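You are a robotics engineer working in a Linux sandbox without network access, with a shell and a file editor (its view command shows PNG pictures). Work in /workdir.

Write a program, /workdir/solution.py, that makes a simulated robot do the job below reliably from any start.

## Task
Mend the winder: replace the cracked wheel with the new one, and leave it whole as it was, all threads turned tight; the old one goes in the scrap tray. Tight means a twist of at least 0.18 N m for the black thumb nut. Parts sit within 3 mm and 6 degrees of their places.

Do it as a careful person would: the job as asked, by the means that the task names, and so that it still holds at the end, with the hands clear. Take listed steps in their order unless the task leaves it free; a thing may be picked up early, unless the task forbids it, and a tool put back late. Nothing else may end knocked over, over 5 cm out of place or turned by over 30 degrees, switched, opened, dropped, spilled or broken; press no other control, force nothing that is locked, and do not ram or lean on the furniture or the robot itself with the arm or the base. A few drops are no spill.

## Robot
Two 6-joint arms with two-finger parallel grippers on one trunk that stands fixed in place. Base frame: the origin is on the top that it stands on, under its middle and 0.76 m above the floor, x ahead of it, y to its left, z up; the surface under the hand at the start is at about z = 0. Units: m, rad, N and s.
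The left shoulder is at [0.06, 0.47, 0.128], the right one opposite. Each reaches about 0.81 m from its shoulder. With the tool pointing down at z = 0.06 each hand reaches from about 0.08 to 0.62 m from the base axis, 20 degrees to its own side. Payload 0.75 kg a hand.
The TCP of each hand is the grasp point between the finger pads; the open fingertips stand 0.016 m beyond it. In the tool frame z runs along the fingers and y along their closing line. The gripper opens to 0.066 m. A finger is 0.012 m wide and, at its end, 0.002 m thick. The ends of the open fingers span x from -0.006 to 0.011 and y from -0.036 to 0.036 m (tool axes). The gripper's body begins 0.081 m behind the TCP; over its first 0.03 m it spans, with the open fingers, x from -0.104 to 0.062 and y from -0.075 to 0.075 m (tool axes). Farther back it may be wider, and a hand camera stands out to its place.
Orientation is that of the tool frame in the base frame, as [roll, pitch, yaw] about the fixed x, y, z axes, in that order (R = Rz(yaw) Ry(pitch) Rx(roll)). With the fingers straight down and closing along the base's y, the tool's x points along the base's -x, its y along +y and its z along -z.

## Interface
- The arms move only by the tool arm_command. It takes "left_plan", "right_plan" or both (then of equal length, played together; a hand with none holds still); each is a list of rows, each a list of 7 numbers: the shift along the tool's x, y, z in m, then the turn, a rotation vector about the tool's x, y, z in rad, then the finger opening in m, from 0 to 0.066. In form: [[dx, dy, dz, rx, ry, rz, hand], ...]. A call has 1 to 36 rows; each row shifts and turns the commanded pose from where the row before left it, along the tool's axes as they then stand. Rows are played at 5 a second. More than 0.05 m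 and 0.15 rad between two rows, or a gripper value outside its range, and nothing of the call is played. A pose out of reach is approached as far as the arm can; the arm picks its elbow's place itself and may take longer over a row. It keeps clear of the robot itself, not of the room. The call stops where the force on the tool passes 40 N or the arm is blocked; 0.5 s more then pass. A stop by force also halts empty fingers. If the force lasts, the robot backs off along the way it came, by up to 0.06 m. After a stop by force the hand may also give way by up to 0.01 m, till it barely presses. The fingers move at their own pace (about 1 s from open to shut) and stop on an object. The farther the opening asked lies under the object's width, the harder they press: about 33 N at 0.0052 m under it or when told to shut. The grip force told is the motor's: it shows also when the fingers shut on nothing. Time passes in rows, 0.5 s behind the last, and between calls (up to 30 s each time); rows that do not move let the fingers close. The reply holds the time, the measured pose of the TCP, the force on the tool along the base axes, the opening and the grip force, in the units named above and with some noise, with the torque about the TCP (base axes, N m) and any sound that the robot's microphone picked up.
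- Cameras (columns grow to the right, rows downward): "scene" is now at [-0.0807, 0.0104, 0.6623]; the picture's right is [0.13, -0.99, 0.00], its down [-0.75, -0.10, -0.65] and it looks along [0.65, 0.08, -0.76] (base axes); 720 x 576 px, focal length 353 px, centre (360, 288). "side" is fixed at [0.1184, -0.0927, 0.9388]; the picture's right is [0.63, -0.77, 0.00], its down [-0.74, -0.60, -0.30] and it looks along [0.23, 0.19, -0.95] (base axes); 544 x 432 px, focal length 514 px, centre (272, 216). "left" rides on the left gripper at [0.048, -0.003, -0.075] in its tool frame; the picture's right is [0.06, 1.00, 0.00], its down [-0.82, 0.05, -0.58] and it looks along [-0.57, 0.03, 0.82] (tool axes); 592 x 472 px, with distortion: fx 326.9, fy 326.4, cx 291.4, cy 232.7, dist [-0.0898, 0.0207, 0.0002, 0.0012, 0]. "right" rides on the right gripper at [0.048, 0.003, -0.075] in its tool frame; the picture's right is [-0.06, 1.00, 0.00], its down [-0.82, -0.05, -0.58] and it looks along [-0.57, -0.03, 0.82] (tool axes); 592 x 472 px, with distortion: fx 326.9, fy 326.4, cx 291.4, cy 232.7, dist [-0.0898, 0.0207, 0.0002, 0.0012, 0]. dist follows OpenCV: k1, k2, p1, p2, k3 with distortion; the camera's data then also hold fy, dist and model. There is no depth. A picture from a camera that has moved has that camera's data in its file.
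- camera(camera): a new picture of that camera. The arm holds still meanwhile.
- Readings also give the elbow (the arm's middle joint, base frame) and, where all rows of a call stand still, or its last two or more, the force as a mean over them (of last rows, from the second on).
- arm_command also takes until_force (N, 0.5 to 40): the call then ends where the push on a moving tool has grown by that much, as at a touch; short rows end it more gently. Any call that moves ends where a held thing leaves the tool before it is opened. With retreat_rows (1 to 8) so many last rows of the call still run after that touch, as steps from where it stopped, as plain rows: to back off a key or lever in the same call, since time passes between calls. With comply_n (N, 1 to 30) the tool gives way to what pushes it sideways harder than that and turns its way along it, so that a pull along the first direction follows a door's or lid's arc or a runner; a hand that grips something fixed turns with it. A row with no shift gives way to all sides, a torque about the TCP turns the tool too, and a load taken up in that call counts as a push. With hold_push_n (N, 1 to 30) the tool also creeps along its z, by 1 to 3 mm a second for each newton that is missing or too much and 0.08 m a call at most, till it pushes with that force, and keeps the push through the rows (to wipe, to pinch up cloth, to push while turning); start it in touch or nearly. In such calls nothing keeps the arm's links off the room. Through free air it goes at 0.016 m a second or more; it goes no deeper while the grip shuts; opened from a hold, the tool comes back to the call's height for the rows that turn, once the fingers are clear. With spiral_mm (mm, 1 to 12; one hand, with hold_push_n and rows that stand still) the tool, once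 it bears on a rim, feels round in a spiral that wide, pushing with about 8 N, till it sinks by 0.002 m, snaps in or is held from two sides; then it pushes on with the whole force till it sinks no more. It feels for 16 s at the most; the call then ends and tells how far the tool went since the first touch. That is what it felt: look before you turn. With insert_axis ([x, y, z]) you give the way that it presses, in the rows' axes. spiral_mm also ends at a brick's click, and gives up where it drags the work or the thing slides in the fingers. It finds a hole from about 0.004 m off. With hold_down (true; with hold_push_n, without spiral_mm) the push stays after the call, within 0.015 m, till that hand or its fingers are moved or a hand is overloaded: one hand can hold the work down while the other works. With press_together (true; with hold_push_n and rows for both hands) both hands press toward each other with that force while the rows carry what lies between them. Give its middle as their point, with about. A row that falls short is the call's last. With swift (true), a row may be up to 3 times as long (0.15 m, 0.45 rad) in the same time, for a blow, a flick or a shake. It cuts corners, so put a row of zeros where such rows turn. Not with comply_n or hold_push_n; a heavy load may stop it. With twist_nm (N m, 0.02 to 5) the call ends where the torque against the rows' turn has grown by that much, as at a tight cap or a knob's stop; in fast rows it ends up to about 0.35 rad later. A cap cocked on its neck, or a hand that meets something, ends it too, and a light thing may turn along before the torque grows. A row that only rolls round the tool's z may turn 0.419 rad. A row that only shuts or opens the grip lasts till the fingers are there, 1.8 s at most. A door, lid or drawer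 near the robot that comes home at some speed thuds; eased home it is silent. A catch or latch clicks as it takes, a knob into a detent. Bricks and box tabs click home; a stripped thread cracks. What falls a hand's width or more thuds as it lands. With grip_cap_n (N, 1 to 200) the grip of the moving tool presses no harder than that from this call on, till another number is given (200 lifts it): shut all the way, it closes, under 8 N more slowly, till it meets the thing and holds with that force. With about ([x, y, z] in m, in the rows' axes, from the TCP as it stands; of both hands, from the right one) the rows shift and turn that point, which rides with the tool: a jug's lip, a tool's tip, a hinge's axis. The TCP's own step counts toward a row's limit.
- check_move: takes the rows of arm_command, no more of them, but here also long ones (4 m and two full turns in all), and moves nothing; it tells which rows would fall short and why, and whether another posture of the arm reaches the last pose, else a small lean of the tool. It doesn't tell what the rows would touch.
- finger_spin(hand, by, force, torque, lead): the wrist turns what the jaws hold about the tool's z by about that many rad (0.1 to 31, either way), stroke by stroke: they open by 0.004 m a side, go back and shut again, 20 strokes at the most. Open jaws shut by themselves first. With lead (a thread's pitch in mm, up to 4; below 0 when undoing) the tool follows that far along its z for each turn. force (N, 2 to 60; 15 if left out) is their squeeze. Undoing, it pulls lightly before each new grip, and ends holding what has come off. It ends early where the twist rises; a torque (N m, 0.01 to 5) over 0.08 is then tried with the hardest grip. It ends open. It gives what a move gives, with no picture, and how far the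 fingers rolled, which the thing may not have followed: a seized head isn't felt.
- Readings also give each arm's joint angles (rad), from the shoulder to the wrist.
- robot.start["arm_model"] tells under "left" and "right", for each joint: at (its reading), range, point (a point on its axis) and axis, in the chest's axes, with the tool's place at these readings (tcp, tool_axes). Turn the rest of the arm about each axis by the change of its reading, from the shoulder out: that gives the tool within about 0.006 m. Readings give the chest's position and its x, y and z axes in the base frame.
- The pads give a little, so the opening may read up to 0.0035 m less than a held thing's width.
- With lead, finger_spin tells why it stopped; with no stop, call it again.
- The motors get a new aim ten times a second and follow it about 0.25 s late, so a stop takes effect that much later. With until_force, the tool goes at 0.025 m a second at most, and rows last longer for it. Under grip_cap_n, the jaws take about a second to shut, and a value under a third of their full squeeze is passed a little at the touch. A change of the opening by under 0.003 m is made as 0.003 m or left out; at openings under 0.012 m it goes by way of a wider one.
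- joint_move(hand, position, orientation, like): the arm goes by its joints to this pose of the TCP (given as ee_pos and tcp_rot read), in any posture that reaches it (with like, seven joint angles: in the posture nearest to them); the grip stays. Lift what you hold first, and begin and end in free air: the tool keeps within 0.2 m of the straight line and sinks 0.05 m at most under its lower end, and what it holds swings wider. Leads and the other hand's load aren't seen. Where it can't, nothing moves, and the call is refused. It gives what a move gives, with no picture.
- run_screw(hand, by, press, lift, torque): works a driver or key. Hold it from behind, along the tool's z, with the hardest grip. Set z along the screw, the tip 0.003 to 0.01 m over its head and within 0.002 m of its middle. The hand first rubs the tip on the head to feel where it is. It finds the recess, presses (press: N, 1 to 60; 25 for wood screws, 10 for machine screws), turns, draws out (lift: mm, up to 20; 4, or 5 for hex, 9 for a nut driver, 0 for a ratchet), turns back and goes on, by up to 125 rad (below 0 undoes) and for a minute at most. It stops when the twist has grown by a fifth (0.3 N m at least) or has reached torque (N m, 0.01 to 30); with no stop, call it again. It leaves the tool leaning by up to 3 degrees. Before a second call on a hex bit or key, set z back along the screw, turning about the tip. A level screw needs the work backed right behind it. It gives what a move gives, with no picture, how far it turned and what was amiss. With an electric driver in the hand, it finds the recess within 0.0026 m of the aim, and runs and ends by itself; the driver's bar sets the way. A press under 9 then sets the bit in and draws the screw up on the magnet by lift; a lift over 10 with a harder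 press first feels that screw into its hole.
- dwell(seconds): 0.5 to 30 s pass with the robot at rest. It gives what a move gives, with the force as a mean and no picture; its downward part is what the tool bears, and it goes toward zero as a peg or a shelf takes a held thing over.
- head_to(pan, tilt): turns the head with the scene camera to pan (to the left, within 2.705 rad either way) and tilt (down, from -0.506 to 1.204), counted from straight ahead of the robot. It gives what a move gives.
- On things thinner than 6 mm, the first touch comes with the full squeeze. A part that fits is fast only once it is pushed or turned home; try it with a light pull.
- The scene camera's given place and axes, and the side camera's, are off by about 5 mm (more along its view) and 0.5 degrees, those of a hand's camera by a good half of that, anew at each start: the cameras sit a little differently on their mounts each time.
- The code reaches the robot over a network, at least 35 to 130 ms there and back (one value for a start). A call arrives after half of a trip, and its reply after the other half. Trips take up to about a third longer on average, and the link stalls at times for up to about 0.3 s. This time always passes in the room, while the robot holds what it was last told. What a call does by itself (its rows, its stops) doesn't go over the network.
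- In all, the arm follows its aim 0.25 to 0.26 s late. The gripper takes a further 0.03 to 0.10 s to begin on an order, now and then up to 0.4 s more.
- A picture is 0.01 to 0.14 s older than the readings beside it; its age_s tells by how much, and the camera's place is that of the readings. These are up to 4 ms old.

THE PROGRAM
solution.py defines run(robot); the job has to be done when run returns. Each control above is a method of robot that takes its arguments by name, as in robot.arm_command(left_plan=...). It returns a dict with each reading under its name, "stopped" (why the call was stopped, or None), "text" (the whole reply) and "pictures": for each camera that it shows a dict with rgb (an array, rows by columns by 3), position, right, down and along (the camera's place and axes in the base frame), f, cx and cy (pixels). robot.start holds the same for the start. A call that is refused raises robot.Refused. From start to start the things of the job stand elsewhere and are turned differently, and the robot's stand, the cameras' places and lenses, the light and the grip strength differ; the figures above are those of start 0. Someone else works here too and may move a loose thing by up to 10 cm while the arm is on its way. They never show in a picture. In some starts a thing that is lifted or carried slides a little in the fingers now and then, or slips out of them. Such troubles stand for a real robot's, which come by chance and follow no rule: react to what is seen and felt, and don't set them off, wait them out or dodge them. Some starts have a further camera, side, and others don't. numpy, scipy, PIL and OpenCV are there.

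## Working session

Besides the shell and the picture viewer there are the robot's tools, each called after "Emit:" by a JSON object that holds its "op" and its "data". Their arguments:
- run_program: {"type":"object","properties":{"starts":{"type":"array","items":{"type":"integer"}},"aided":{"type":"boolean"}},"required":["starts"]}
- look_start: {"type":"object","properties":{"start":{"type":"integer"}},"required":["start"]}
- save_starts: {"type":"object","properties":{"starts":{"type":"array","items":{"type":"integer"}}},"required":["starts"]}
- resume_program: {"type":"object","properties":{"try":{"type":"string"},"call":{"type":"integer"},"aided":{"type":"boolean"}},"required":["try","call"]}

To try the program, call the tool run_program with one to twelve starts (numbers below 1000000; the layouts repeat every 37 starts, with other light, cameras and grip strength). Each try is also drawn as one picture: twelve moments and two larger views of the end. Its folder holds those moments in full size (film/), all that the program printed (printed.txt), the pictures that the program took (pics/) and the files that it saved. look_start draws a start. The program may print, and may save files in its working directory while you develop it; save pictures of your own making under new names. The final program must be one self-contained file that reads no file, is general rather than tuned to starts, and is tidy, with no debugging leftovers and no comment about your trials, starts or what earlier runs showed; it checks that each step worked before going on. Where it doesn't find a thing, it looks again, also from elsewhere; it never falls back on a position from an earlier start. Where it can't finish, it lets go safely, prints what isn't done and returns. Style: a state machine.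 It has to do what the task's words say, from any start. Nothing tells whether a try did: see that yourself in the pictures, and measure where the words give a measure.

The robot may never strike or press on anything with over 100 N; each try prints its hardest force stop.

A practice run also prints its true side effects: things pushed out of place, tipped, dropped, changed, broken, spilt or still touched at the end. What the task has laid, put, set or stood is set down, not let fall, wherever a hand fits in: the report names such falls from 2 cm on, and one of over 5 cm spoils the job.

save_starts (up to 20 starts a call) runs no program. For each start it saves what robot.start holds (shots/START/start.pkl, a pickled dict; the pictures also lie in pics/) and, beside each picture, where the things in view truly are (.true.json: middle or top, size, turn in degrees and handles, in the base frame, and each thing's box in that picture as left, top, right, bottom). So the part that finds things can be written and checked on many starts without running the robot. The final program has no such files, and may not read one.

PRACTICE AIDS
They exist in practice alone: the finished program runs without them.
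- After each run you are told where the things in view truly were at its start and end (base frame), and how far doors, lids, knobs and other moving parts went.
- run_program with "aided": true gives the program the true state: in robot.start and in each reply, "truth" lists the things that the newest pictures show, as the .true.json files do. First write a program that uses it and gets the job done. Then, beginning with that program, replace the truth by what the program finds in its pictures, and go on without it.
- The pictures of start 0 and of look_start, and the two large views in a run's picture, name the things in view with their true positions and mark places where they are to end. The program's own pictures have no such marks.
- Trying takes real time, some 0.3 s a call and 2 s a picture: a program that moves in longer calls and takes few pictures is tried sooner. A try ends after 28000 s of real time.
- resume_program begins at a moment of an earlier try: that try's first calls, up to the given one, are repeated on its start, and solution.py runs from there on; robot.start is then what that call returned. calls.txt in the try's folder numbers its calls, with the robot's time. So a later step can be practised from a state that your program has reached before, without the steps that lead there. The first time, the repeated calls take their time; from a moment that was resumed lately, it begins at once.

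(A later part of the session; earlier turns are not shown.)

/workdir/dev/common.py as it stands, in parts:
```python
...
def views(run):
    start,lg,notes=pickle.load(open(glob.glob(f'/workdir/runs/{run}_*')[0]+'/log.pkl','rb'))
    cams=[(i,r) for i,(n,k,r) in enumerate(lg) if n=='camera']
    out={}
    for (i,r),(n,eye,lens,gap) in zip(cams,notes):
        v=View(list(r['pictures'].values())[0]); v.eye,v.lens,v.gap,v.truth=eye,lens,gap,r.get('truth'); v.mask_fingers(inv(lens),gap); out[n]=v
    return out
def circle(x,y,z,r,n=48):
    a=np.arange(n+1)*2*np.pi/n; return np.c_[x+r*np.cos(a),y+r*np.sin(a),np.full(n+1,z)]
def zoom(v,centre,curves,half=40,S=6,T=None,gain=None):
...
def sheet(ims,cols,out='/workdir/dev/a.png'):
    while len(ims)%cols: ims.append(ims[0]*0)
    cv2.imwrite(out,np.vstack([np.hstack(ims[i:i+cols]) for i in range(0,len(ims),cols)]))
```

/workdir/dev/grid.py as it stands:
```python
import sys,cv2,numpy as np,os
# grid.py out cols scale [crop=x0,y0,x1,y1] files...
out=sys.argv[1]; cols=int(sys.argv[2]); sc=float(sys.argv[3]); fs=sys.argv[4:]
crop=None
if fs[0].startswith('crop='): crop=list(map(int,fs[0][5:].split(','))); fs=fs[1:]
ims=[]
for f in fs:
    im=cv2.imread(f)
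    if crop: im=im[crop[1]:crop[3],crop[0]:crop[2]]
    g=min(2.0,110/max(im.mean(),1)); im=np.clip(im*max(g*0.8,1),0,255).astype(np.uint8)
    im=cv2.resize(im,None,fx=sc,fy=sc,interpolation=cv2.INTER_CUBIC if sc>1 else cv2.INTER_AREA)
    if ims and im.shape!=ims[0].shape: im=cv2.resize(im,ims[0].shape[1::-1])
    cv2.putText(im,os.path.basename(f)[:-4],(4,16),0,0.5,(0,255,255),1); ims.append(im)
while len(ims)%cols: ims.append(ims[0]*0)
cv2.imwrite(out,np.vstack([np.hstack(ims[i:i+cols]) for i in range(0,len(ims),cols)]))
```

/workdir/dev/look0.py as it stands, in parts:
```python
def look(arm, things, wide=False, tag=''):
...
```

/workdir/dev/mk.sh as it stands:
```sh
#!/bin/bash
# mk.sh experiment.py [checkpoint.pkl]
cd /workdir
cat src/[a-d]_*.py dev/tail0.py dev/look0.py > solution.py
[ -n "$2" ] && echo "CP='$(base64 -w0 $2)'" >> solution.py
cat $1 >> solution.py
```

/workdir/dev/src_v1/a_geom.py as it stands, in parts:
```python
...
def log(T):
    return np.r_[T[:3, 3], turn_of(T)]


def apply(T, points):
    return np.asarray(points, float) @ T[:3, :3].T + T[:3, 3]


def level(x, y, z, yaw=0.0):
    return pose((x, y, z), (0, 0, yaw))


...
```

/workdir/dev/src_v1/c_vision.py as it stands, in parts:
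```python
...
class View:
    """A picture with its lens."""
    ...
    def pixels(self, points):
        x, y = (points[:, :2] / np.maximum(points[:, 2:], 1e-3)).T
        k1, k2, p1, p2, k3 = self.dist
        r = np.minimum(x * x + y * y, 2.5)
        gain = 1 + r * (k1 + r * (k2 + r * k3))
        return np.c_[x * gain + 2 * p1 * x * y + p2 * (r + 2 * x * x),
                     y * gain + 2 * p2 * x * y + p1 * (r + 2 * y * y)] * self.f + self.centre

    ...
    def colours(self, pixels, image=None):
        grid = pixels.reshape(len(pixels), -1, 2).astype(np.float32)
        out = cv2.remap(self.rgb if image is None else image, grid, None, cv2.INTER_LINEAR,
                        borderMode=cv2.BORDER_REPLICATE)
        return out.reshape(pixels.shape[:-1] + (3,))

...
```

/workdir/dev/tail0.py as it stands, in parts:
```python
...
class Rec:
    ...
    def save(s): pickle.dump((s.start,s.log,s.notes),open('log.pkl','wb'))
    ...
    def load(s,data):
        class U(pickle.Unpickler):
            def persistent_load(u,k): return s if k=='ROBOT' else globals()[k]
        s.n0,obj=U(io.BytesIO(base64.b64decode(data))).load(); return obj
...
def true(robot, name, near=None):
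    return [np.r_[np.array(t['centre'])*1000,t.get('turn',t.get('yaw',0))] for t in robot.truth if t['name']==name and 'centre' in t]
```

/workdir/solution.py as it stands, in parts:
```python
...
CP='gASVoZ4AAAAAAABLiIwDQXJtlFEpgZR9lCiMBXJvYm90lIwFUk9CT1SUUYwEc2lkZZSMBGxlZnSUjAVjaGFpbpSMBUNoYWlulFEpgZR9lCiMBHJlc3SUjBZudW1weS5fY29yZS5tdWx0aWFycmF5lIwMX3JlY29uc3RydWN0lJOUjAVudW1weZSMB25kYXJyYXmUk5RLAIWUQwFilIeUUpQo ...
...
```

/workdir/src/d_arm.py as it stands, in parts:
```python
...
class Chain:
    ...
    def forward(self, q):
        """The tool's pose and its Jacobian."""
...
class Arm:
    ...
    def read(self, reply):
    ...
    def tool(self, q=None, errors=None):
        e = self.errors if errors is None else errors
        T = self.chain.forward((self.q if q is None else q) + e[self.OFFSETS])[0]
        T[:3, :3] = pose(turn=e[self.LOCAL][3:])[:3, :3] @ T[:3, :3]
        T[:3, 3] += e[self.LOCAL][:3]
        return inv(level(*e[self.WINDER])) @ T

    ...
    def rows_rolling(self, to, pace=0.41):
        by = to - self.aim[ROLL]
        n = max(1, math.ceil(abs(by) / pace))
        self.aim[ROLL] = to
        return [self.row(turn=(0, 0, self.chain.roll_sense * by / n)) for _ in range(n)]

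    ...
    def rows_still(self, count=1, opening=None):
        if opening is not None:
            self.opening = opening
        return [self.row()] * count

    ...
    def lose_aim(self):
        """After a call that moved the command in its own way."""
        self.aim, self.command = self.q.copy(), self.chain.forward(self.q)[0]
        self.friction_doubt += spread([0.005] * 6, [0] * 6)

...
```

View /workdir/dev/a.png

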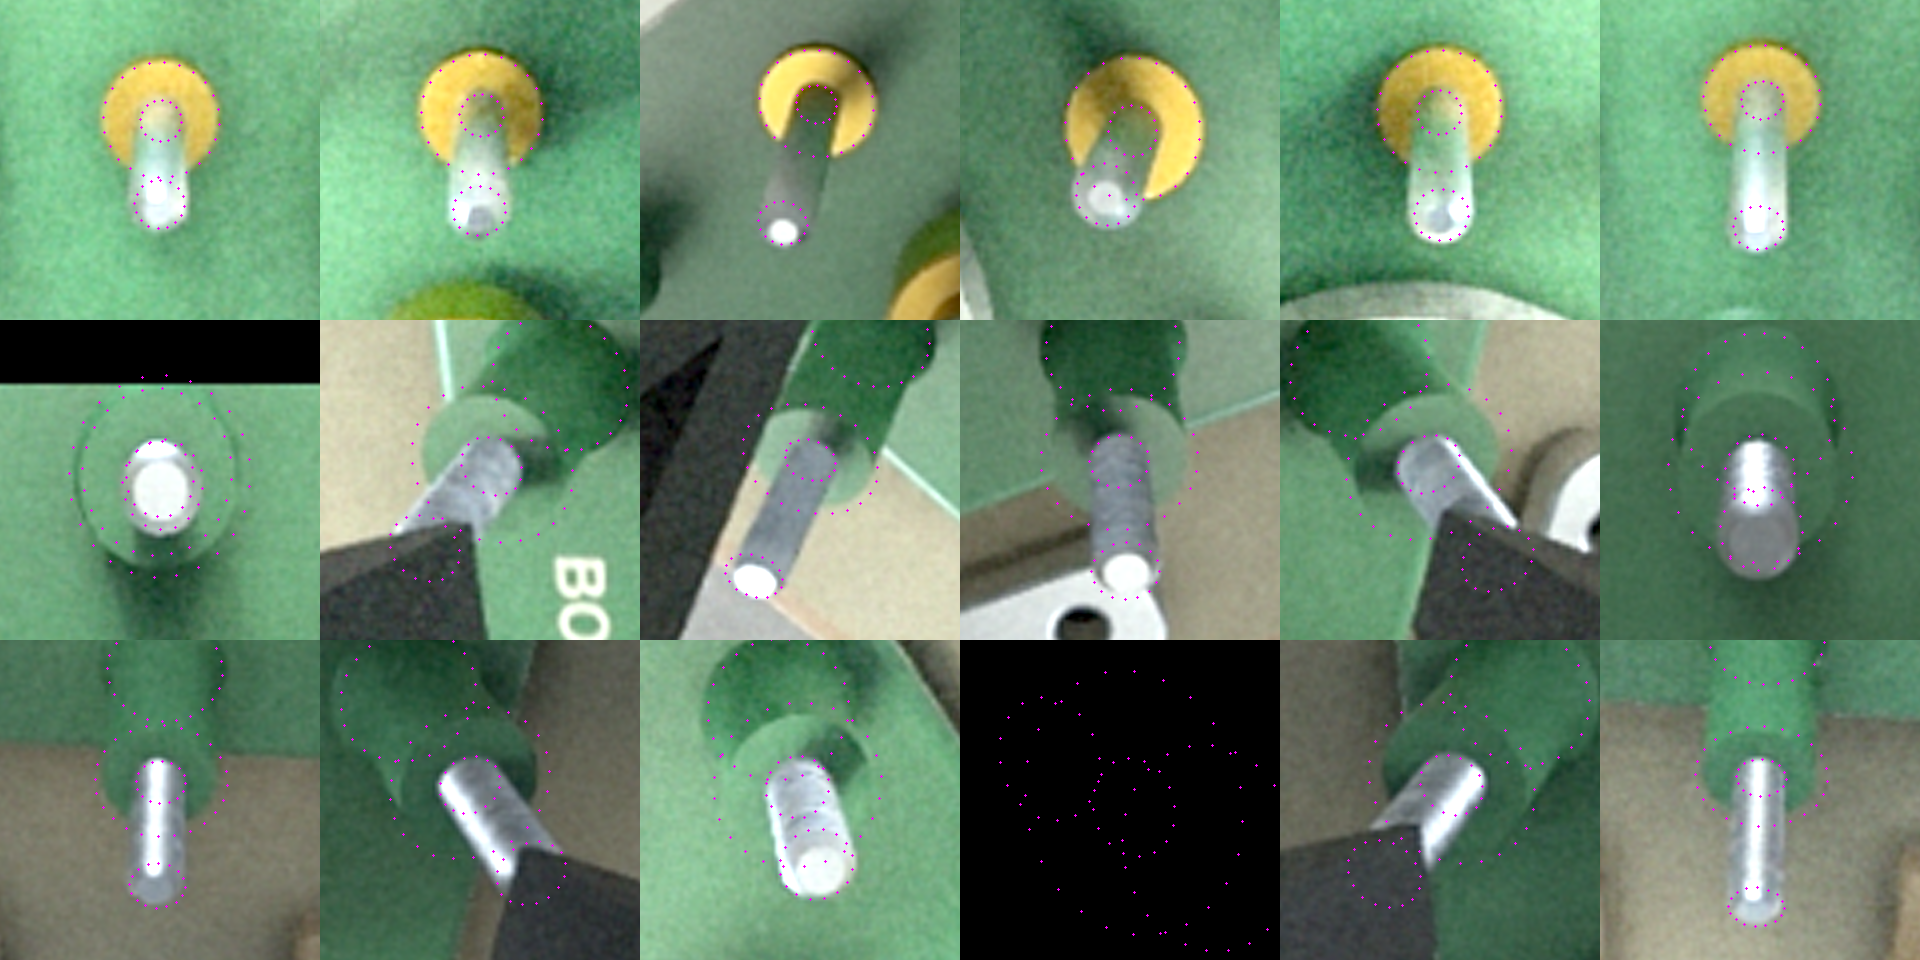

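```bash
cd /workdir; cat > dev/t1.py <<'E'
exec(open('/workdir/dev/common.py').read())
V=views('011'); U=views('010'); print(list(U))
ims=[]
W=lambda x,y,z:[circle(x,y,z,20),circle(x,y,z+11,20),circle(x,y,z+25,9,32),circle(x,y,z+11,9,32),circle(x,y,z+25,3.3,16)]
for n in (216,218,220,222,224):
    ims.append(zoom(V[n],(-20,-185,22),W(-20,-185,9),half=64,S=3))
for n in (141,143,148,151,180):
    ims.append(zoom(V[n],(0,0,38),W(0,0,26),half=64,S=3))
N=lambda x,y,z:[circle(x,y,z+4.2,13.47),circle(x,y,z+14.2,13.47),circle(x,y,z+14.2,3.3,16),circle(x,y,z,7,24)]
for v in (U[46],U[48],U[50],U[85],V[207]):
    ims.append(zoom(v,(88,72,16),N(88,72,9),half=64,S=3))
for v in (U[39],U[41],U[77],U[80],U[23]):
    ims.append(zoom(v,(0,0,8),[],half=64,S=3,T=inv(v.lens)))
sheet(ims,5)
E
python dev/t1.py
```

```text
[3, 5, 7, 11, 21, 23, 39, 41, 46, 48, 50, 56, 59, 61, 77, 80, 85, 87, 89, 92, 94, 96, 98, 103, 121, 123, 125, 127, 132, 134, 136]
```

View /workdir/dev/a.png

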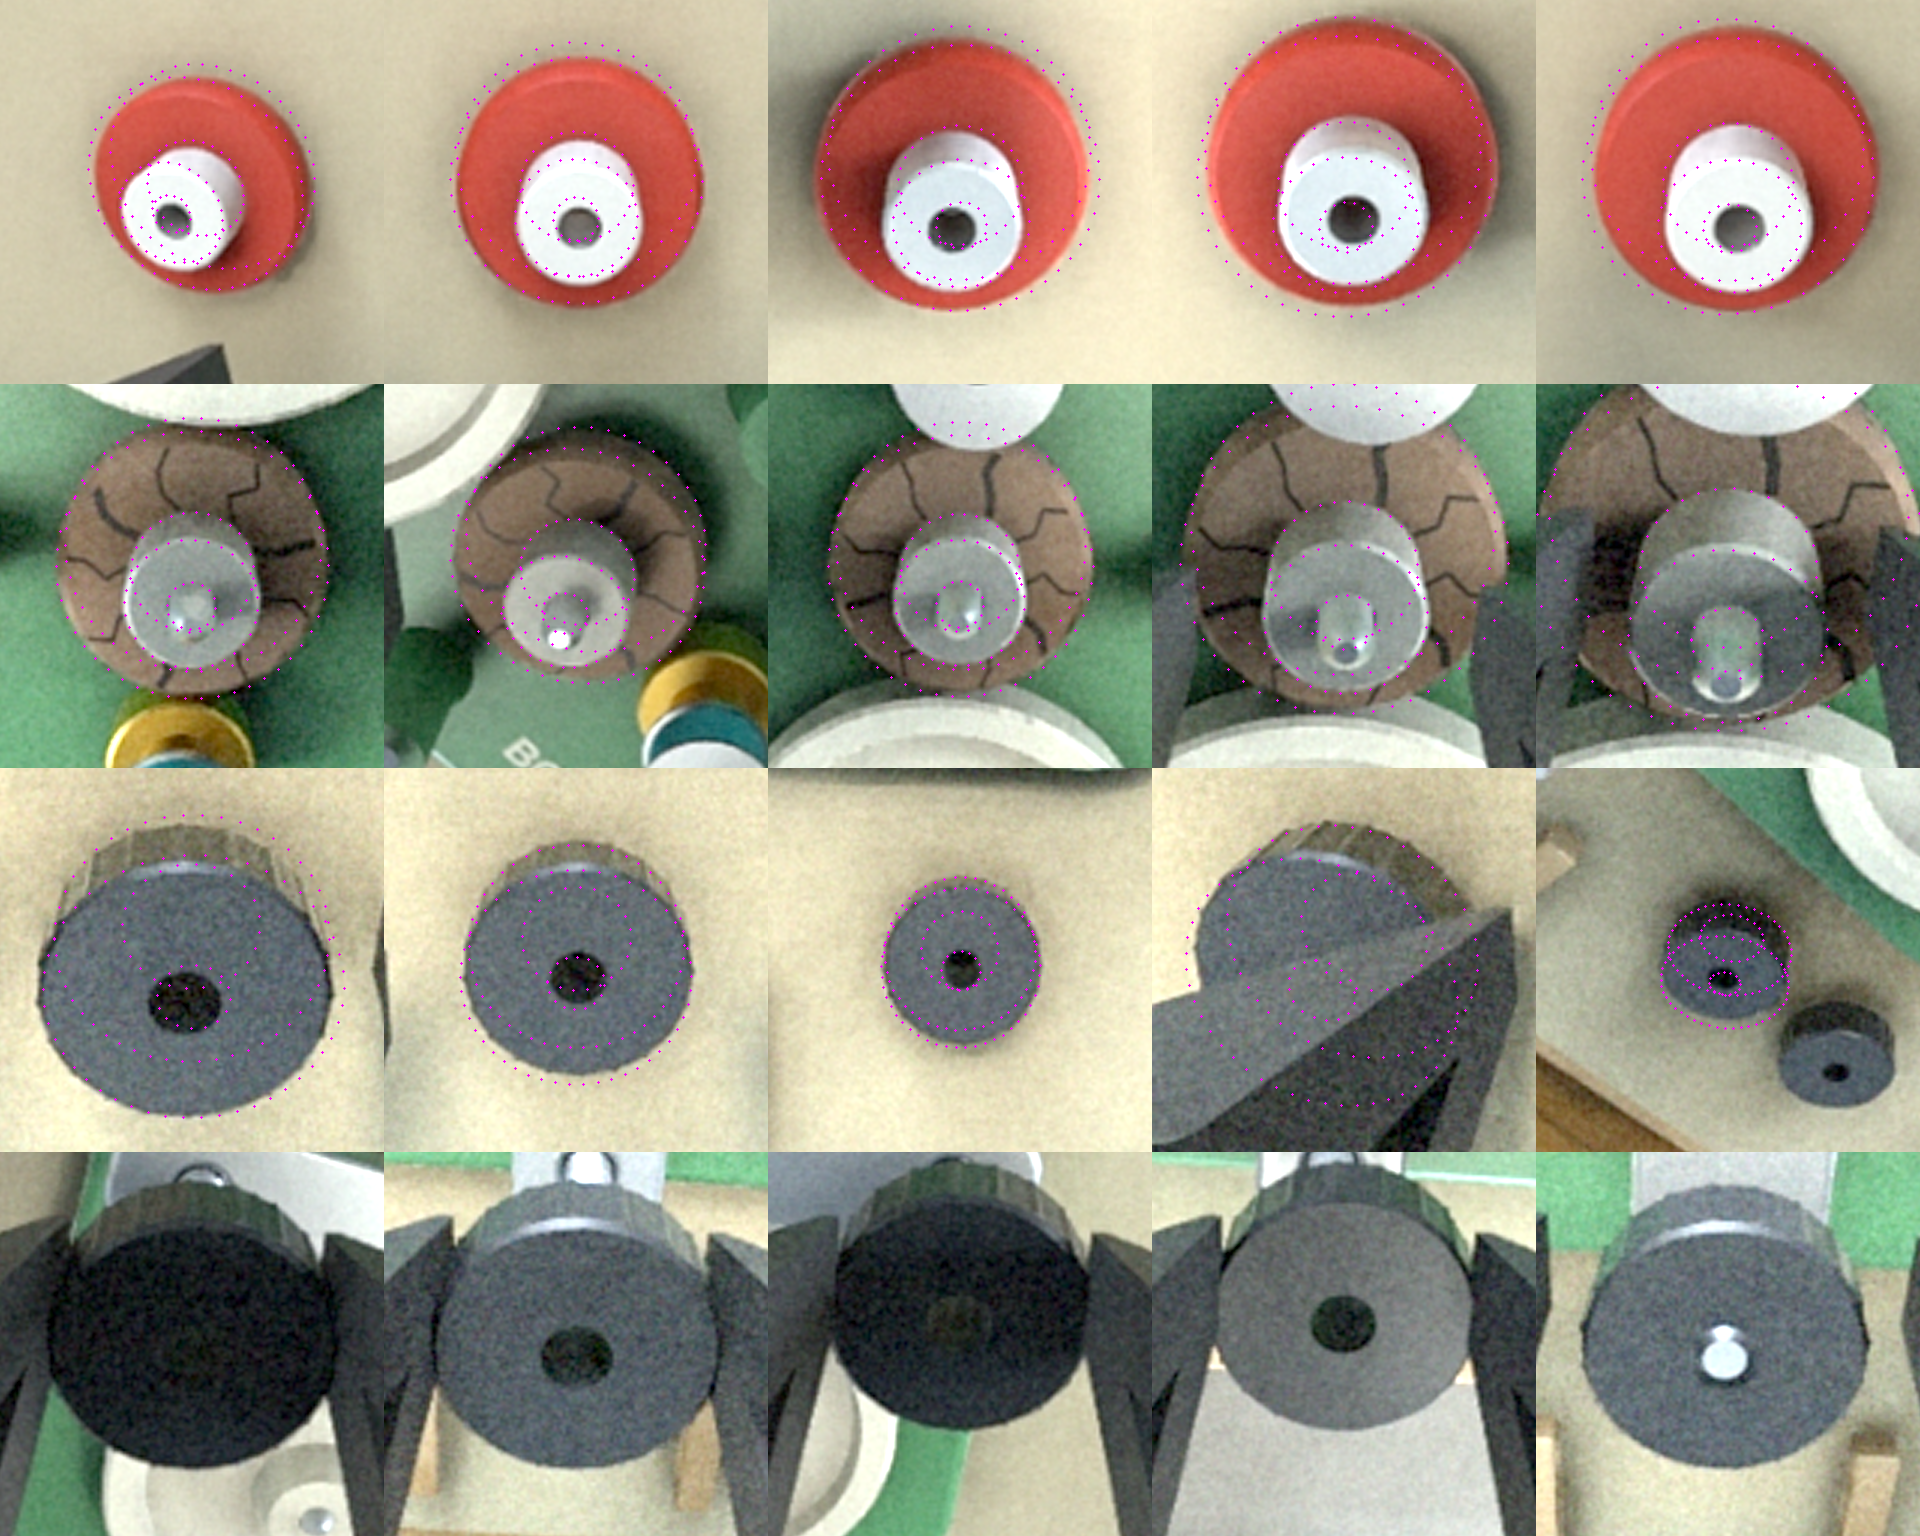

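```bash
cd /workdir; sed '/^def run/,$d' dev/e8.py > dev/e10.py; cat >> dev/e10.py <<'E'
def st(L,tag):
    r=L.reply; print(tag,'aim %.3f q %.3f lag %.0f'%(L.aim[5],L.q[5],(L.aim[5]-L.q[5])*1000),'M',r['left_ft_torque'],'gap %.1f'%L.gap,r['left_finger_force'],'z %.1f'%apply(L.tool(),tip)[2],[l for l in r['text'].split('\n') if not l.startswith(('left_','right_','chest','head','t:','left joints'))])
def go(L,rows,**k):
    L.read(L.robot.arm_command(left_plan=rows,**k))
    if L.reply['stopped']: L.lose_aim()
def run(robot):
    R=Rec(robot)
    try:
        L,B,things=R.load(CP)
        for a in (L,B): a.command=a.chain.forward(a.aim)[0]
        go(L,L.rows_still(3,0)); st(L,'grip')
        for i in range(10): go(L,L.rows_rolling(L.aim[5]+0.012)); st(L,'undo')
        for i in range(4): go(L,L.rows_rolling(L.aim[5]+0.1)); st(L,'undo')
        for i in range(3): go(L,L.rows_rolling(L.aim[5]-0.1)); st(L,'do')
        for i in range(24):
            go(L,L.rows_rolling(L.aim[5]-0.015)); st(L,'do')
            if L.reply['left_ft_torque'][2]>0.42: break
        look(L,things); print(true(R,'black thumb nut'),true(R,'bobbin winder'))
        for cap in (4,8):
            go(L,L.rows_rolling(L.aim[5]+1.5)); st(L,'undo')
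            go(L,L.rows_still(1,34)+L.rows_rolling(L.aim[5]+0.5)); st(L,'open')
            go(L,L.rows_still(3,0),grip_cap_n=cap); st(L,'grip%d'%cap)
            for i in range(4): go(L,L.rows_rolling(L.aim[5]-0.7)); st(L,'do')
            look(L,things); print(true(R,'black thumb nut'),true(R,'bobbin winder'))
            go(L,L.rows_still(1,34)); go(L,L.rows_still(3,0),grip_cap_n=200); st(L,'hard')
            for i in range(6): go(L,L.rows_rolling(L.aim[5]+0.015)); st(L,'undo')
    finally: R.save()
E
dev/mk.sh dev/e10.py runs/010_start0/cp_023_at_nut.pkl
```

```text
(no output)
```

Emit:
{"op": "resume_program", "data": {"try": "010_start0", "call": 23, "aided": true}}

```text
start 0: the program ran to its end; ended at 110 s after 75 calls; force stops 0; side effects: bw nut1 is still touched; picture: runs/012_start0/film.png
truly, at the start (base frame, m): crank wheel middle [0.315, 0.061, 0.047], turned -90.0 degrees; winder spindle middle [0.315, -0.033, 0.046], turned -90.0 degrees; teal bobbin middle [0.315, -0.033, 0.056], turned -90.0 degrees; teal cotton reel middle [0.315, -0.088, 0.046], turned -90.0 degrees; new wheel middle [0.295, -0.185, 0.022], turned -90.0 degrees; steel bridge middle [0.315, 0.0, 0.056], turned -90.0 degrees; black thumb nut middle [0.274, 0.0, 0.067], turned -90.0 degrees; black thumb nut middle [0.356, 0.0, 0.067], turned -90.0 degrees; cracked wheel middle [0.315, 0.0, 0.039], turned -90.0 degrees; scrap tray top [0.32, 0.195, 0.013], turned -90.0 degrees; scrap tray middle [0.32, 0.195, 0.02], turned -90.0 degrees; bobbin winder middle [0.315, 0.0, 0.042], turned -90.0 degrees; beige work board middle [0.34, 0.0, 0.012], turned -90.0 degrees; leaflet middle [0.63, -0.071, 0.133], turned -103.0 degrees; wrist strap middle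 [0.276, -0.43, 0.002]; charging cable plug middle [0.325, -0.448, 0.003], turned -54.0 degrees
truly, at the end (base frame, m): crank wheel middle [0.315, 0.061, 0.047], turned -90.0 degrees; winder spindle middle [0.315, -0.033, 0.046], turned -90.0 degrees; teal bobbin middle [0.315, -0.033, 0.056], turned -90.0 degrees; teal cotton reel middle [0.315, -0.088, 0.046], turned -90.0 degrees; new wheel middle [0.295, -0.185, 0.022], turned -90.0 degrees; steel bridge middle [0.315, 0.0, 0.056], turned -90.0 degrees; black thumb nut middle [0.274, 0.0, 0.067], turned -90.0 degrees; black thumb nut middle [0.356, 0.0, 0.067], turned -102.0 degrees; cracked wheel middle [0.315, 0.0, 0.039], turned -90.0 degrees; scrap tray top [0.32, 0.195, 0.013], turned -90.0 degrees; bobbin winder middle [0.315, 0.0, 0.042], turned -90.0 degrees; beige work board middle [0.34, 0.0, 0.012], turned -90.0 degrees; scrap tray middle [0.32, 0.195, 0.02], turned -90.0 degrees; wrist strap middle [0.276, -0.43, 0.002]; charging cable plug middle [0.325, -0.448, 0.003], turned -54.0 degrees; leaflet middle [0.63, -0.071, 0.133], turned -103.0 degrees
 lag 10 M [0.29, 0.24, -0.01] gap 25.9 33.0 z 64.2 []
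open aim 2.868 q 2.855 lag 13 M [0.15, 0.05, -0.01] gap 33.8 0.1 z 64.4 []
grip4 aim 2.868 q 2.869 lag -1 M [-0.22, -0.02, -0.02] gap 26.5 3.8 z 62.7 []
do aim 2.168 q 2.185 lag -17 M [-0.05, 0.07, 0.05] gap 26.4 3.0 z 62.7 []
do aim 1.468 q 1.487 lag -19 M [0.11, 0.11, 0.09] gap 26.3 3.4 z 62.8 []
do aim 0.768 q 0.785 lag -17 M [-0.13, -0.17, 0.0] gap 25.9 2.2 z 64.4 []
do aim 0.068 q 0.082 lag -14 M [-0.02, -0.02, 0.03] gap 26.1 3.0 z 65.0 []
 pic 74 share 0.66 122 jump [ 0.25 -0.07  0.2 ] tool [40.92  0.14 81.3 ] tilt [-0.15  0.17]
[array([274.,   0.,  67., -90.]), array([356.,   0.,  67., -93.])] [array([315.,   0.,  42., -90.])]
hard aim 0.068 q 0.073 lag -5 M [0.21, -0.03, -0.02] gap 24.8 33.4 z 63.7 []
undo aim 0.083 q 0.073 lag 10 M [-0.18, -0.06, -0.1] gap 24.8 32.9 z 63.7 []
undo aim 0.098 q 0.089 lag 9 M [0.04, -0.04, -0.1] gap 24.8 33.0 z 63.7 []
undo aim 0.113 q 0.105 lag 8 M [-0.31, -0.11, -0.13] gap 24.8 33.0 z 63.9 []
undo aim 0.128 q 0.120 lag 8 M [-0.35, -0.24, -0.15] gap 24.8 33.2 z 63.7 []
undo aim 0.143 q 0.134 lag 9 M [0.01, 0.22, -0.14] gap 24.8 32.6 z 63.6 []
undo aim 0.158 q 0.147 lag 11 M [0.25, 0.19, -0.11] gap 24.8 32.6 z 63.6 []
undo aim 1.658 q 1.648 lag 10 M [0.03, -0.14, -0.05] gap 24.8 32.8 z 64.0 []
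open aim 2.158 q 2.150 lag 8 M [-0.15, -0.09, 0.04] gap 33.8 0.0 z 63.7 []
grip8 aim 2.158 q 2.159 lag -1 M [-0.08, -0.17, 0.04] gap 25.5 7.9 z 64.2 []
do aim 1.458 q 1.475 lag -17 M [-0.2, -0.15, 0.04] gap 25.4 7.7 z 64.0 []
do aim 0.758 q 0.778 lag -20 M [-0.12, -0.02, 0.1] gap 25.4 7.9 z 63.9 []
do aim 0.058 q 0.070 lag -12 M [0.18, 0.03, 0.06] gap 26.5 7.3 z 63.8 []
do aim -0.642 q -0.623 lag -19 M [-0.18, -0.08, 0.09] gap 26.7 7.1 z 64.0 []
 pic 90 share 0.88 194 jump [-0.09  0.1   0.65] tool [41.21 -0.41 79.89] tilt [-0.21 -0.27]
[array([274.,   0.,  67., -90.]), array([ 356.,    0.,   67., -106.])] [array([315.,   0.,  42., -90.])]
hard aim -0.642 q -0.634 lag -8 M [0.1, -0.07, -0.02] gap 25.7 33.3 z 63.4 []
undo aim -0.627 q -0.634 lag 7 M [-0.3, 0.07, -0.09] gap 25.7 32.9 z 63.4 []
undo aim -0.612 q -0.630 lag 18 M [-0.05, 0.28, -0.22] gap 25.7 32.6 z 63.4 []
undo aim -0.597 q -0.613 lag 16 M [-0.12, 0.19, -0.3] gap 25.7 33.1 z 63.4 []
undo aim -0.582 q -0.600 lag 18 M [-0.2, 0.19, -0.29] gap 25.7 33.1 z 63.5 []
undo aim -0.567 q -0.581 lag 14 M [0.26, 0.17, -0.27] gap 25.7 32.8 z 63.4 []
undo aim -0.552 q -0.572 lag 20 M [0.14, 0.23, -0.25] gap 25.7 33.0 z 63.4 []
```

```bash
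cd /workdir; cut -c1-170 runs/012_start0/printed.txt | head -50
```

```text
grip aim 1.008 q 1.009 lag -1 M [-0.04, 0.13, 0.02] gap 25.9 32.8 z 63.9 []
undo aim 1.020 q 1.011 lag 9 M [-0.27, 0.03, -0.13] gap 25.9 33.2 z 63.9 []
undo aim 1.032 q 1.021 lag 11 M [-0.35, -0.06, -0.12] gap 25.9 32.6 z 63.8 []
undo aim 1.044 q 1.038 lag 6 M [0.33, 0.2, -0.12] gap 25.9 33.0 z 63.8 []
undo aim 1.056 q 1.045 lag 11 M [0.07, -0.25, -0.11] gap 25.9 33.0 z 63.8 []
undo aim 1.068 q 1.059 lag 9 M [-0.17, -0.25, -0.11] gap 25.9 33.0 z 63.9 []
undo aim 1.080 q 1.072 lag 8 M [-0.16, 0.07, -0.12] gap 25.9 32.6 z 63.9 []
undo aim 1.092 q 1.086 lag 6 M [-0.27, 0.04, -0.11] gap 25.9 33.6 z 63.9 []
undo aim 1.104 q 1.094 lag 10 M [-0.2, -0.3, -0.1] gap 25.9 33.5 z 64.0 []
undo aim 1.116 q 1.108 lag 8 M [0.38, 0.25, -0.09] gap 25.9 32.9 z 64.0 []
undo aim 1.128 q 1.119 lag 9 M [0.32, 0.0, -0.08] gap 25.9 32.7 z 64.0 []
undo aim 1.228 q 1.223 lag 5 M [0.48, 0.16, -0.07] gap 25.9 33.1 z 63.9 []
undo aim 1.328 q 1.319 lag 9 M [0.46, 0.2, -0.07] gap 25.9 33.6 z 63.9 []
undo aim 1.428 q 1.426 lag 2 M [0.12, -0.02, -0.04] gap 25.9 32.2 z 63.8 []
undo aim 1.528 q 1.518 lag 10 M [0.17, -0.08, -0.09] gap 25.9 33.1 z 64.0 []
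do aim 1.428 q 1.436 lag -8 M [-0.11, -0.12, 0.04] gap 25.9 33.3 z 63.9 []
do aim 1.328 q 1.339 lag -11 M [-0.29, -0.23, 0.09] gap 25.9 32.4 z 64.0 []
do aim 1.228 q 1.236 lag -8 M [-0.25, -0.26, 0.08] gap 25.9 33.1 z 64.0 []
do aim 1.213 q 1.225 lag -12 M [-0.07, 0.1, 0.08] gap 25.9 33.2 z 64.0 []
do aim 1.198 q 1.206 lag -8 M [-0.09, 0.11, 0.12] gap 25.9 32.8 z 64.0 []
do aim 1.183 q 1.196 lag -13 M [-0.25, -0.03, 0.09] gap 25.9 33.2 z 63.9 []
do aim 1.168 q 1.182 lag -14 M [-0.37, -0.12, 0.09] gap 25.9 33.5 z 64.0 []
do aim 1.153 q 1.168 lag -15 M [-0.31, -0.18, 0.06] gap 25.9 33.2 z 64.1 []
do aim 1.138 q 1.147 lag -9 M [0.2, 0.11, 0.13] gap 25.9 33.1 z 63.9 []
do aim 1.123 q 1.136 lag -13 M [0.27, 0.17, 0.13] gap 25.9 33.1 z 63.9 []
do aim 1.108 q 1.119 lag -11 M [0.24, 0.26, 0.13] gap 25.9 33.2 z 64.1 []
do aim 1.093 q 1.110 lag -17 M [-0.13, 0.0, 0.08] gap 25.9 32.9 z 64.0 []
do aim 1.078 q 1.093 lag -15 M [0.35, 0.17, 0.14] gap 25.9 32.3 z 63.9 []
do aim 1.063 q 1.075 lag -12 M [0.2, 0.12, 0.15] gap 25.9 33.3 z 64.0 []
do aim 1.048 q 1.068 lag -20 M [-0.24, -0.02, 0.11] gap 25.9 32.8 z 64.0 []
do aim 1.033 q 1.051 lag -18 M [0.2, 0.19, 0.09] gap 25.9 32.9 z 64.0 []
do aim 1.018 q 1.037 lag -19 M [-0.3, -0.05, 0.11] gap 25.9 33.5 z 64.0 []
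do aim 1.003 q 1.016 lag -13 M [0.23, -0.08, 0.15] gap 25.9 32.8 z 64.1 []
do aim 0.988 q 1.002 lag -14 M [-0.05, 0.01, 0.14] gap 25.9 32.5 z 63.9 []
do aim 0.973 q 0.988 lag -15 M [-0.39, -0.01, 0.15] gap 25.9 32.9 z 64.0 []
do aim 0.958 q 0.974 lag -16 M [-0.41, 0.01, 0.19] gap 25.9 32.9 z 64.1 []
do aim 0.943 q 0.960 lag -17 M [0.18, 0.17, 0.18] gap 25.9 32.9 z 63.9 []
do aim 0.928 q 0.949 lag -21 M [-0.45, -0.02, 0.15] gap 25.9 32.8 z 64.1 []
do aim 0.913 q 0.935 lag -22 M [0.04, 0.22, 0.19] gap 25.9 33.3 z 63.9 []
do aim 0.898 q 0.923 lag -25 M [-0.33, -0.06, 0.2] gap 25.9 33.3 z 64.0 []
do aim 0.883 q 0.904 lag -21 M [0.22, 0.22, 0.22] gap 25.9 33.2 z 64.0 []
do aim 0.868 q 0.894 lag -26 M [-0.3, -0.05, 0.21] gap 25.9 33.0 z 64.1 []
 pic 66 share 0.94 230 jump [ 0.38  0.04 -0.01] tool [40.53 -0.28 80.59] tilt [-0.01  0.27]
[array([274.,   0.,  67., -90.]), array([356.,   0.,  67., -97.])] [array([315.,   0.,  42., -90.])]
undo aim 2.368 q 2.358 lag 10 M [0.29, 0.24, -0.01] gap 25.9 33.0 z 64.2 []
open aim 2.868 q 2.855 lag 13 M [0.15, 0.05, -0.01] gap 33.8 0.1 z 64.4 []
grip4 aim 2.868 q 2.869 lag -1 M [-0.22, -0.02, -0.02] gap 26.5 3.8 z 62.7 []
do aim 2.168 q 2.185 lag -17 M [-0.05, 0.07, 0.05] gap 26.4 3.0 z 62.7 []
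do aim 1.468 q 1.487 lag -19 M [0.11, 0.11, 0.09] gap 26.3 3.4 z 62.8 []
do aim 0.768 q 0.785 lag -17 M [-0.13, -0.17, 0.0] gap 25.9 2.2 z 64.4 []
```

```bash
cd /workdir; cat > dev/t2.py <<'E'
exec(open('/workdir/dev/common.py').read())
import json
pts=dict(green=[(-35,-60,23),(30,-45,23),(35,-95,23)],beige=[(-80,0,9),(-80,60,9),(-80,-60,9),(30,-160,9)],red=[(-20,-200,20),(-20,-170,20),(-34,-185,20)],blue=[(20,195,13),(-5,195,13)],black=[(41,7,74),(-41,7,74),(-41,-7,74)],steel=[(15,0,60),(-15,0,60)],cream=[(0,45,35),(-20,60,35)])
tab={}
for s in range(37):
    st=pickle.load(open(f'shots/{s}/start.pkl','rb'))
    for cam in ('scene','side','left','right'):
        tr=json.load(open(f'shots/{s}/pics/000_scene.true.json'))['things']
        W=[t['centre'] for t in tr if t['name']=='bobbin winder']
        if not W: continue
        v=View(st['pictures'][cam]); T=inv(v.place)@level(W[0][0]*1000,W[0][1]*1000,0)
        if cam=='scene': 
            c={k:np.median(v.colours(v.pixels(apply(T,p))).reshape(-1,3),0) for k,p in pts.items()}
            l={k:np.log(x+2) for k,x in c.items()}
            print(s,'beige',c['beige'].round(),' '.join(f"{k} {np.round([x[0]-x[1],x[2]-x[1],x.mean()-l['beige'].mean()],2)}" for k,x in l.items() if k in('green','beige','red','blue')))
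E
python dev/t2.py; python dev/grid.py dev/a.png 6 0.45 $(for s in 1 2 3 4 5 7 8 9 10 11 14 15 16 17 18 19 20 21 22 23 24 25 26 27; do echo shots/$s/pics/000_scene.png; done)
```

```text
0 beige [87. 83. 66.] green [-0.6  -0.02 -0.27] beige [ 0.05 -0.23  0.  ] red [ 0.64 -0.26 -0.46] blue [-0.68  0.66 -0.73]
1 beige [121. 116. 100.] green [-0.37  0.06 -0.2 ] beige [ 0.04 -0.14  0.  ] red [ 0.94 -0.18 -0.74] blue [-0.71  0.71 -0.74]
2 beige [108. 104.  87.] green [-0.38 -0.31 -0.45] beige [ 0.04 -0.17  0.  ] red [ 1.14 -0.1  -0.85] blue [-0.67  0.69 -0.73]
3 beige [83. 85. 74.] green [-0.22  0.01  0.07] beige [-0.03 -0.14  0.  ] red [ 0.7  -0.06 -0.32] blue [-0.91  0.8  -0.96]
4 beige [104.  96.  75.] green [-0.13 -0.07 -0.1 ] beige [ 0.08 -0.25  0.  ] red [ 1.14 -0.28 -0.89] blue [-0.68  0.65 -0.78]
5 beige [80. 76. 61.] green [-0.62 -0.42 -0.68] beige [ 0.06 -0.21  0.  ] red [ 1.33 -0.29 -0.88] blue [-0.71  0.7  -0.77]
6 beige [120. 109.  86.] green [-0.45 -0.03 -0.35] beige [ 0.1  -0.23  0.  ] red [ 1.35 -0.32 -0.96] blue [-0.7   0.68 -0.73]
7 beige [95. 93. 78.] green [-0.12  0.07  0.04] beige [ 0.02 -0.18  0.  ] red [ 1.22 -0.16 -0.97] blue [-0.75  0.74 -0.82]
8 beige [107. 105.  87.] green [-0.65 -0.39 -0.54] beige [ 0.02 -0.18  0.  ] red [ 0.32 -0.08 -0.29] blue [-0.7   0.65 -0.78]
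9 beige [103. 100.  82.] green [-0.59 -0.38 -0.53] beige [ 0.03 -0.2   0.  ] red [ 0.84 -0.18 -0.72] blue [-0.72  0.65 -0.68]
10 beige [125. 108.  81.] green [-0.45 -0.37 -0.6 ] beige [ 0.14 -0.29  0.  ] red [ 0.85 -0.37 -0.75] blue [-0.57  0.61 -0.91]
11 beige [97. 90. 70.] green [-0.53 -0.07 -0.18] beige [ 0.08 -0.24  0.  ] red [ 1.15 -0.22 -0.86] blue [-0.68  0.65 -0.76]
12 beige [113. 110.  87.] green [-0.26 -0.1  -0.23] beige [ 0.03 -0.23  0.  ] red [ 0.59 -0.23 -0.3 ] blue [-0.78  0.67 -0.83]
13 beige [91. 87. 72.] green [-0.46  0.04 -0.34] beige [ 0.04 -0.18  0.  ] red [ 0.06 -0.17 -0.1 ] blue [-0.68  0.69 -0.8 ]
14 beige [94. 97. 85.] green [-0.28  0.08 -0.31] beige [-0.03 -0.12  0.  ] red [ 1.11 -0.14 -0.88] blue [-0.85  0.75 -0.78]
15 beige [85. 81. 65.] green [-0.28 -0.18 -0.06] beige [ 0.05 -0.22  0.  ] red [ 1.29 -0.34 -0.8 ] blue [-0.77  0.68 -0.92]
16 beige [80. 77. 66.] green [-0.23 -0.01 -0.14] beige [ 0.04 -0.15  0.  ] red [ 1.18 -0.38 -0.96] blue [-0.86  0.76 -0.83]
17 beige [125. 119.  95.] green [-0.4   0.04 -0.27] beige [ 0.04 -0.22  0.  ] red [ 1.32 -0.2  -0.88] blue [-0.74  0.69 -0.84]
18 beige [110. 100.  77.] green [-0.04 -0.   -0.01] beige [ 0.09 -0.26  0.  ] red [ 0.79 -0.28 -0.19] blue [-0.66  0.61 -0.88]
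19 beige [96. 89. 72.] green [-0.04  0.   -0.05] beige [ 0.08 -0.21  0.  ] red [ 0.4  -0.2   0.02] blue [-0.71  0.7  -0.88]
20 beige [74. 67. 54.] green [-0.5  -0.37 -0.63] beige [ 0.1  -0.21  0.  ] red [ 1.37 -0.17 -0.82] blue [-0.61  0.71 -0.76]
21 beige [104.  95.  72.] green [-0.58 -0.46 -0.49] beige [ 0.09 -0.28  0.  ] red [ 1.24 -0.38 -0.86] blue [-0.67  0.65 -0.91]
22 beige [81. 85. 73.] green [-0.5  -0.02 -0.48] beige [-0.04 -0.15  0.  ] red [ 1.15 -0.22 -0.82] blue [-0.8   0.72 -0.86]
23 beige [87. 79. 65.] green [-0.58 -0.4  -0.7 ] beige [ 0.09 -0.2   0.  ] red [ 0.68 -0.27 -0.34] blue [-0.65  0.67 -0.75]
24 beige [107. 103.  81.] green [-0.07 -0.01 -0.13] beige [ 0.04 -0.24  0.  ] red [ 0.13 -0.23  0.02] blue [-0.77  0.64 -0.85]
25 beige [91. 94. 84.] green [-0.65 -0.29 -0.44] beige [-0.03 -0.1   0.  ] red [ 0.14 -0.08  0.05] blue [-0.82  0.79 -0.83]
26 beige [120. 117.  94.] green [-0.29 -0.26 -0.2 ] beige [ 0.02 -0.21  0.  ] red [ 1.21 -0.27 -0.77] blue [-0.78  0.71 -0.97]
27 beige [100.  97.  85.] green [-0.7  -0.34 -0.56] beige [ 0.03 -0.13  0.  ] red [ 1.1  -0.07 -0.67] blue [-0.93  0.83 -1.03]
28 beige [85. 88. 77.] green [-0.68 -0.29 -0.51] beige [-0.03 -0.13  0.  ] red [ 0.22  0.08 -0.13] blue [-0.72  0.74 -0.67]
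29 beige [110. 104.  83.] green [-0.4  -0.27 -0.47] beige [ 0.05 -0.23  0.  ] red [ 1.24 -0.37 -0.96] blue [-0.74  0.67 -0.76]
30 beige [95. 89. 72.] green [-0.52 -0.36 -0.47] beige [ 0.06 -0.21  0.  ] red [ 0.07 -0.22  0.06] blue [-0.69  0.67 -0.74]
31 beige [140. 129. 100.] green [-0.19 -0.14 -0.27] beige [ 0.08 -0.24  0.  ] red [ 1.29 -0.31 -0.92] blue [-0.61  0.62 -0.68]
32 beige [120. 110.  82.] green [-0.44 -0.05 -0.16] beige [ 0.09 -0.28  0.  ] red [ 0.68 -0.14 -0.32] blue [-0.8   0.63 -0.96]
33 beige [94. 91. 73.] green [-0.23 -0.22 -0.07] beige [ 0.03 -0.21  0.  ] red [ 1.3  -0.29 -1.04] blue [-0.76  0.7  -0.79]
34 beige [105. 106.  89.] green [-0.28 -0.07 -0.13] beige [-0.01 -0.17  0.  ] red [ 1.17 -0.23 -0.79] blue [-0.94  0.77 -0.96]
35 beige [111. 105.  88.] green [-0.52  0.06 -0.29] beige [ 0.05 -0.18  0.  ] red [ 0.51 -0.03 -0.22] blue [-0.73  0.72 -0.78]
36 beige [103.  98.  82.] green [-0.57 -0.38 -0.53] beige [ 0.06 -0.17  0.  ] red [ 0.14 -0.14  0.04] blue [-0.22  0.38 -0.08]
```

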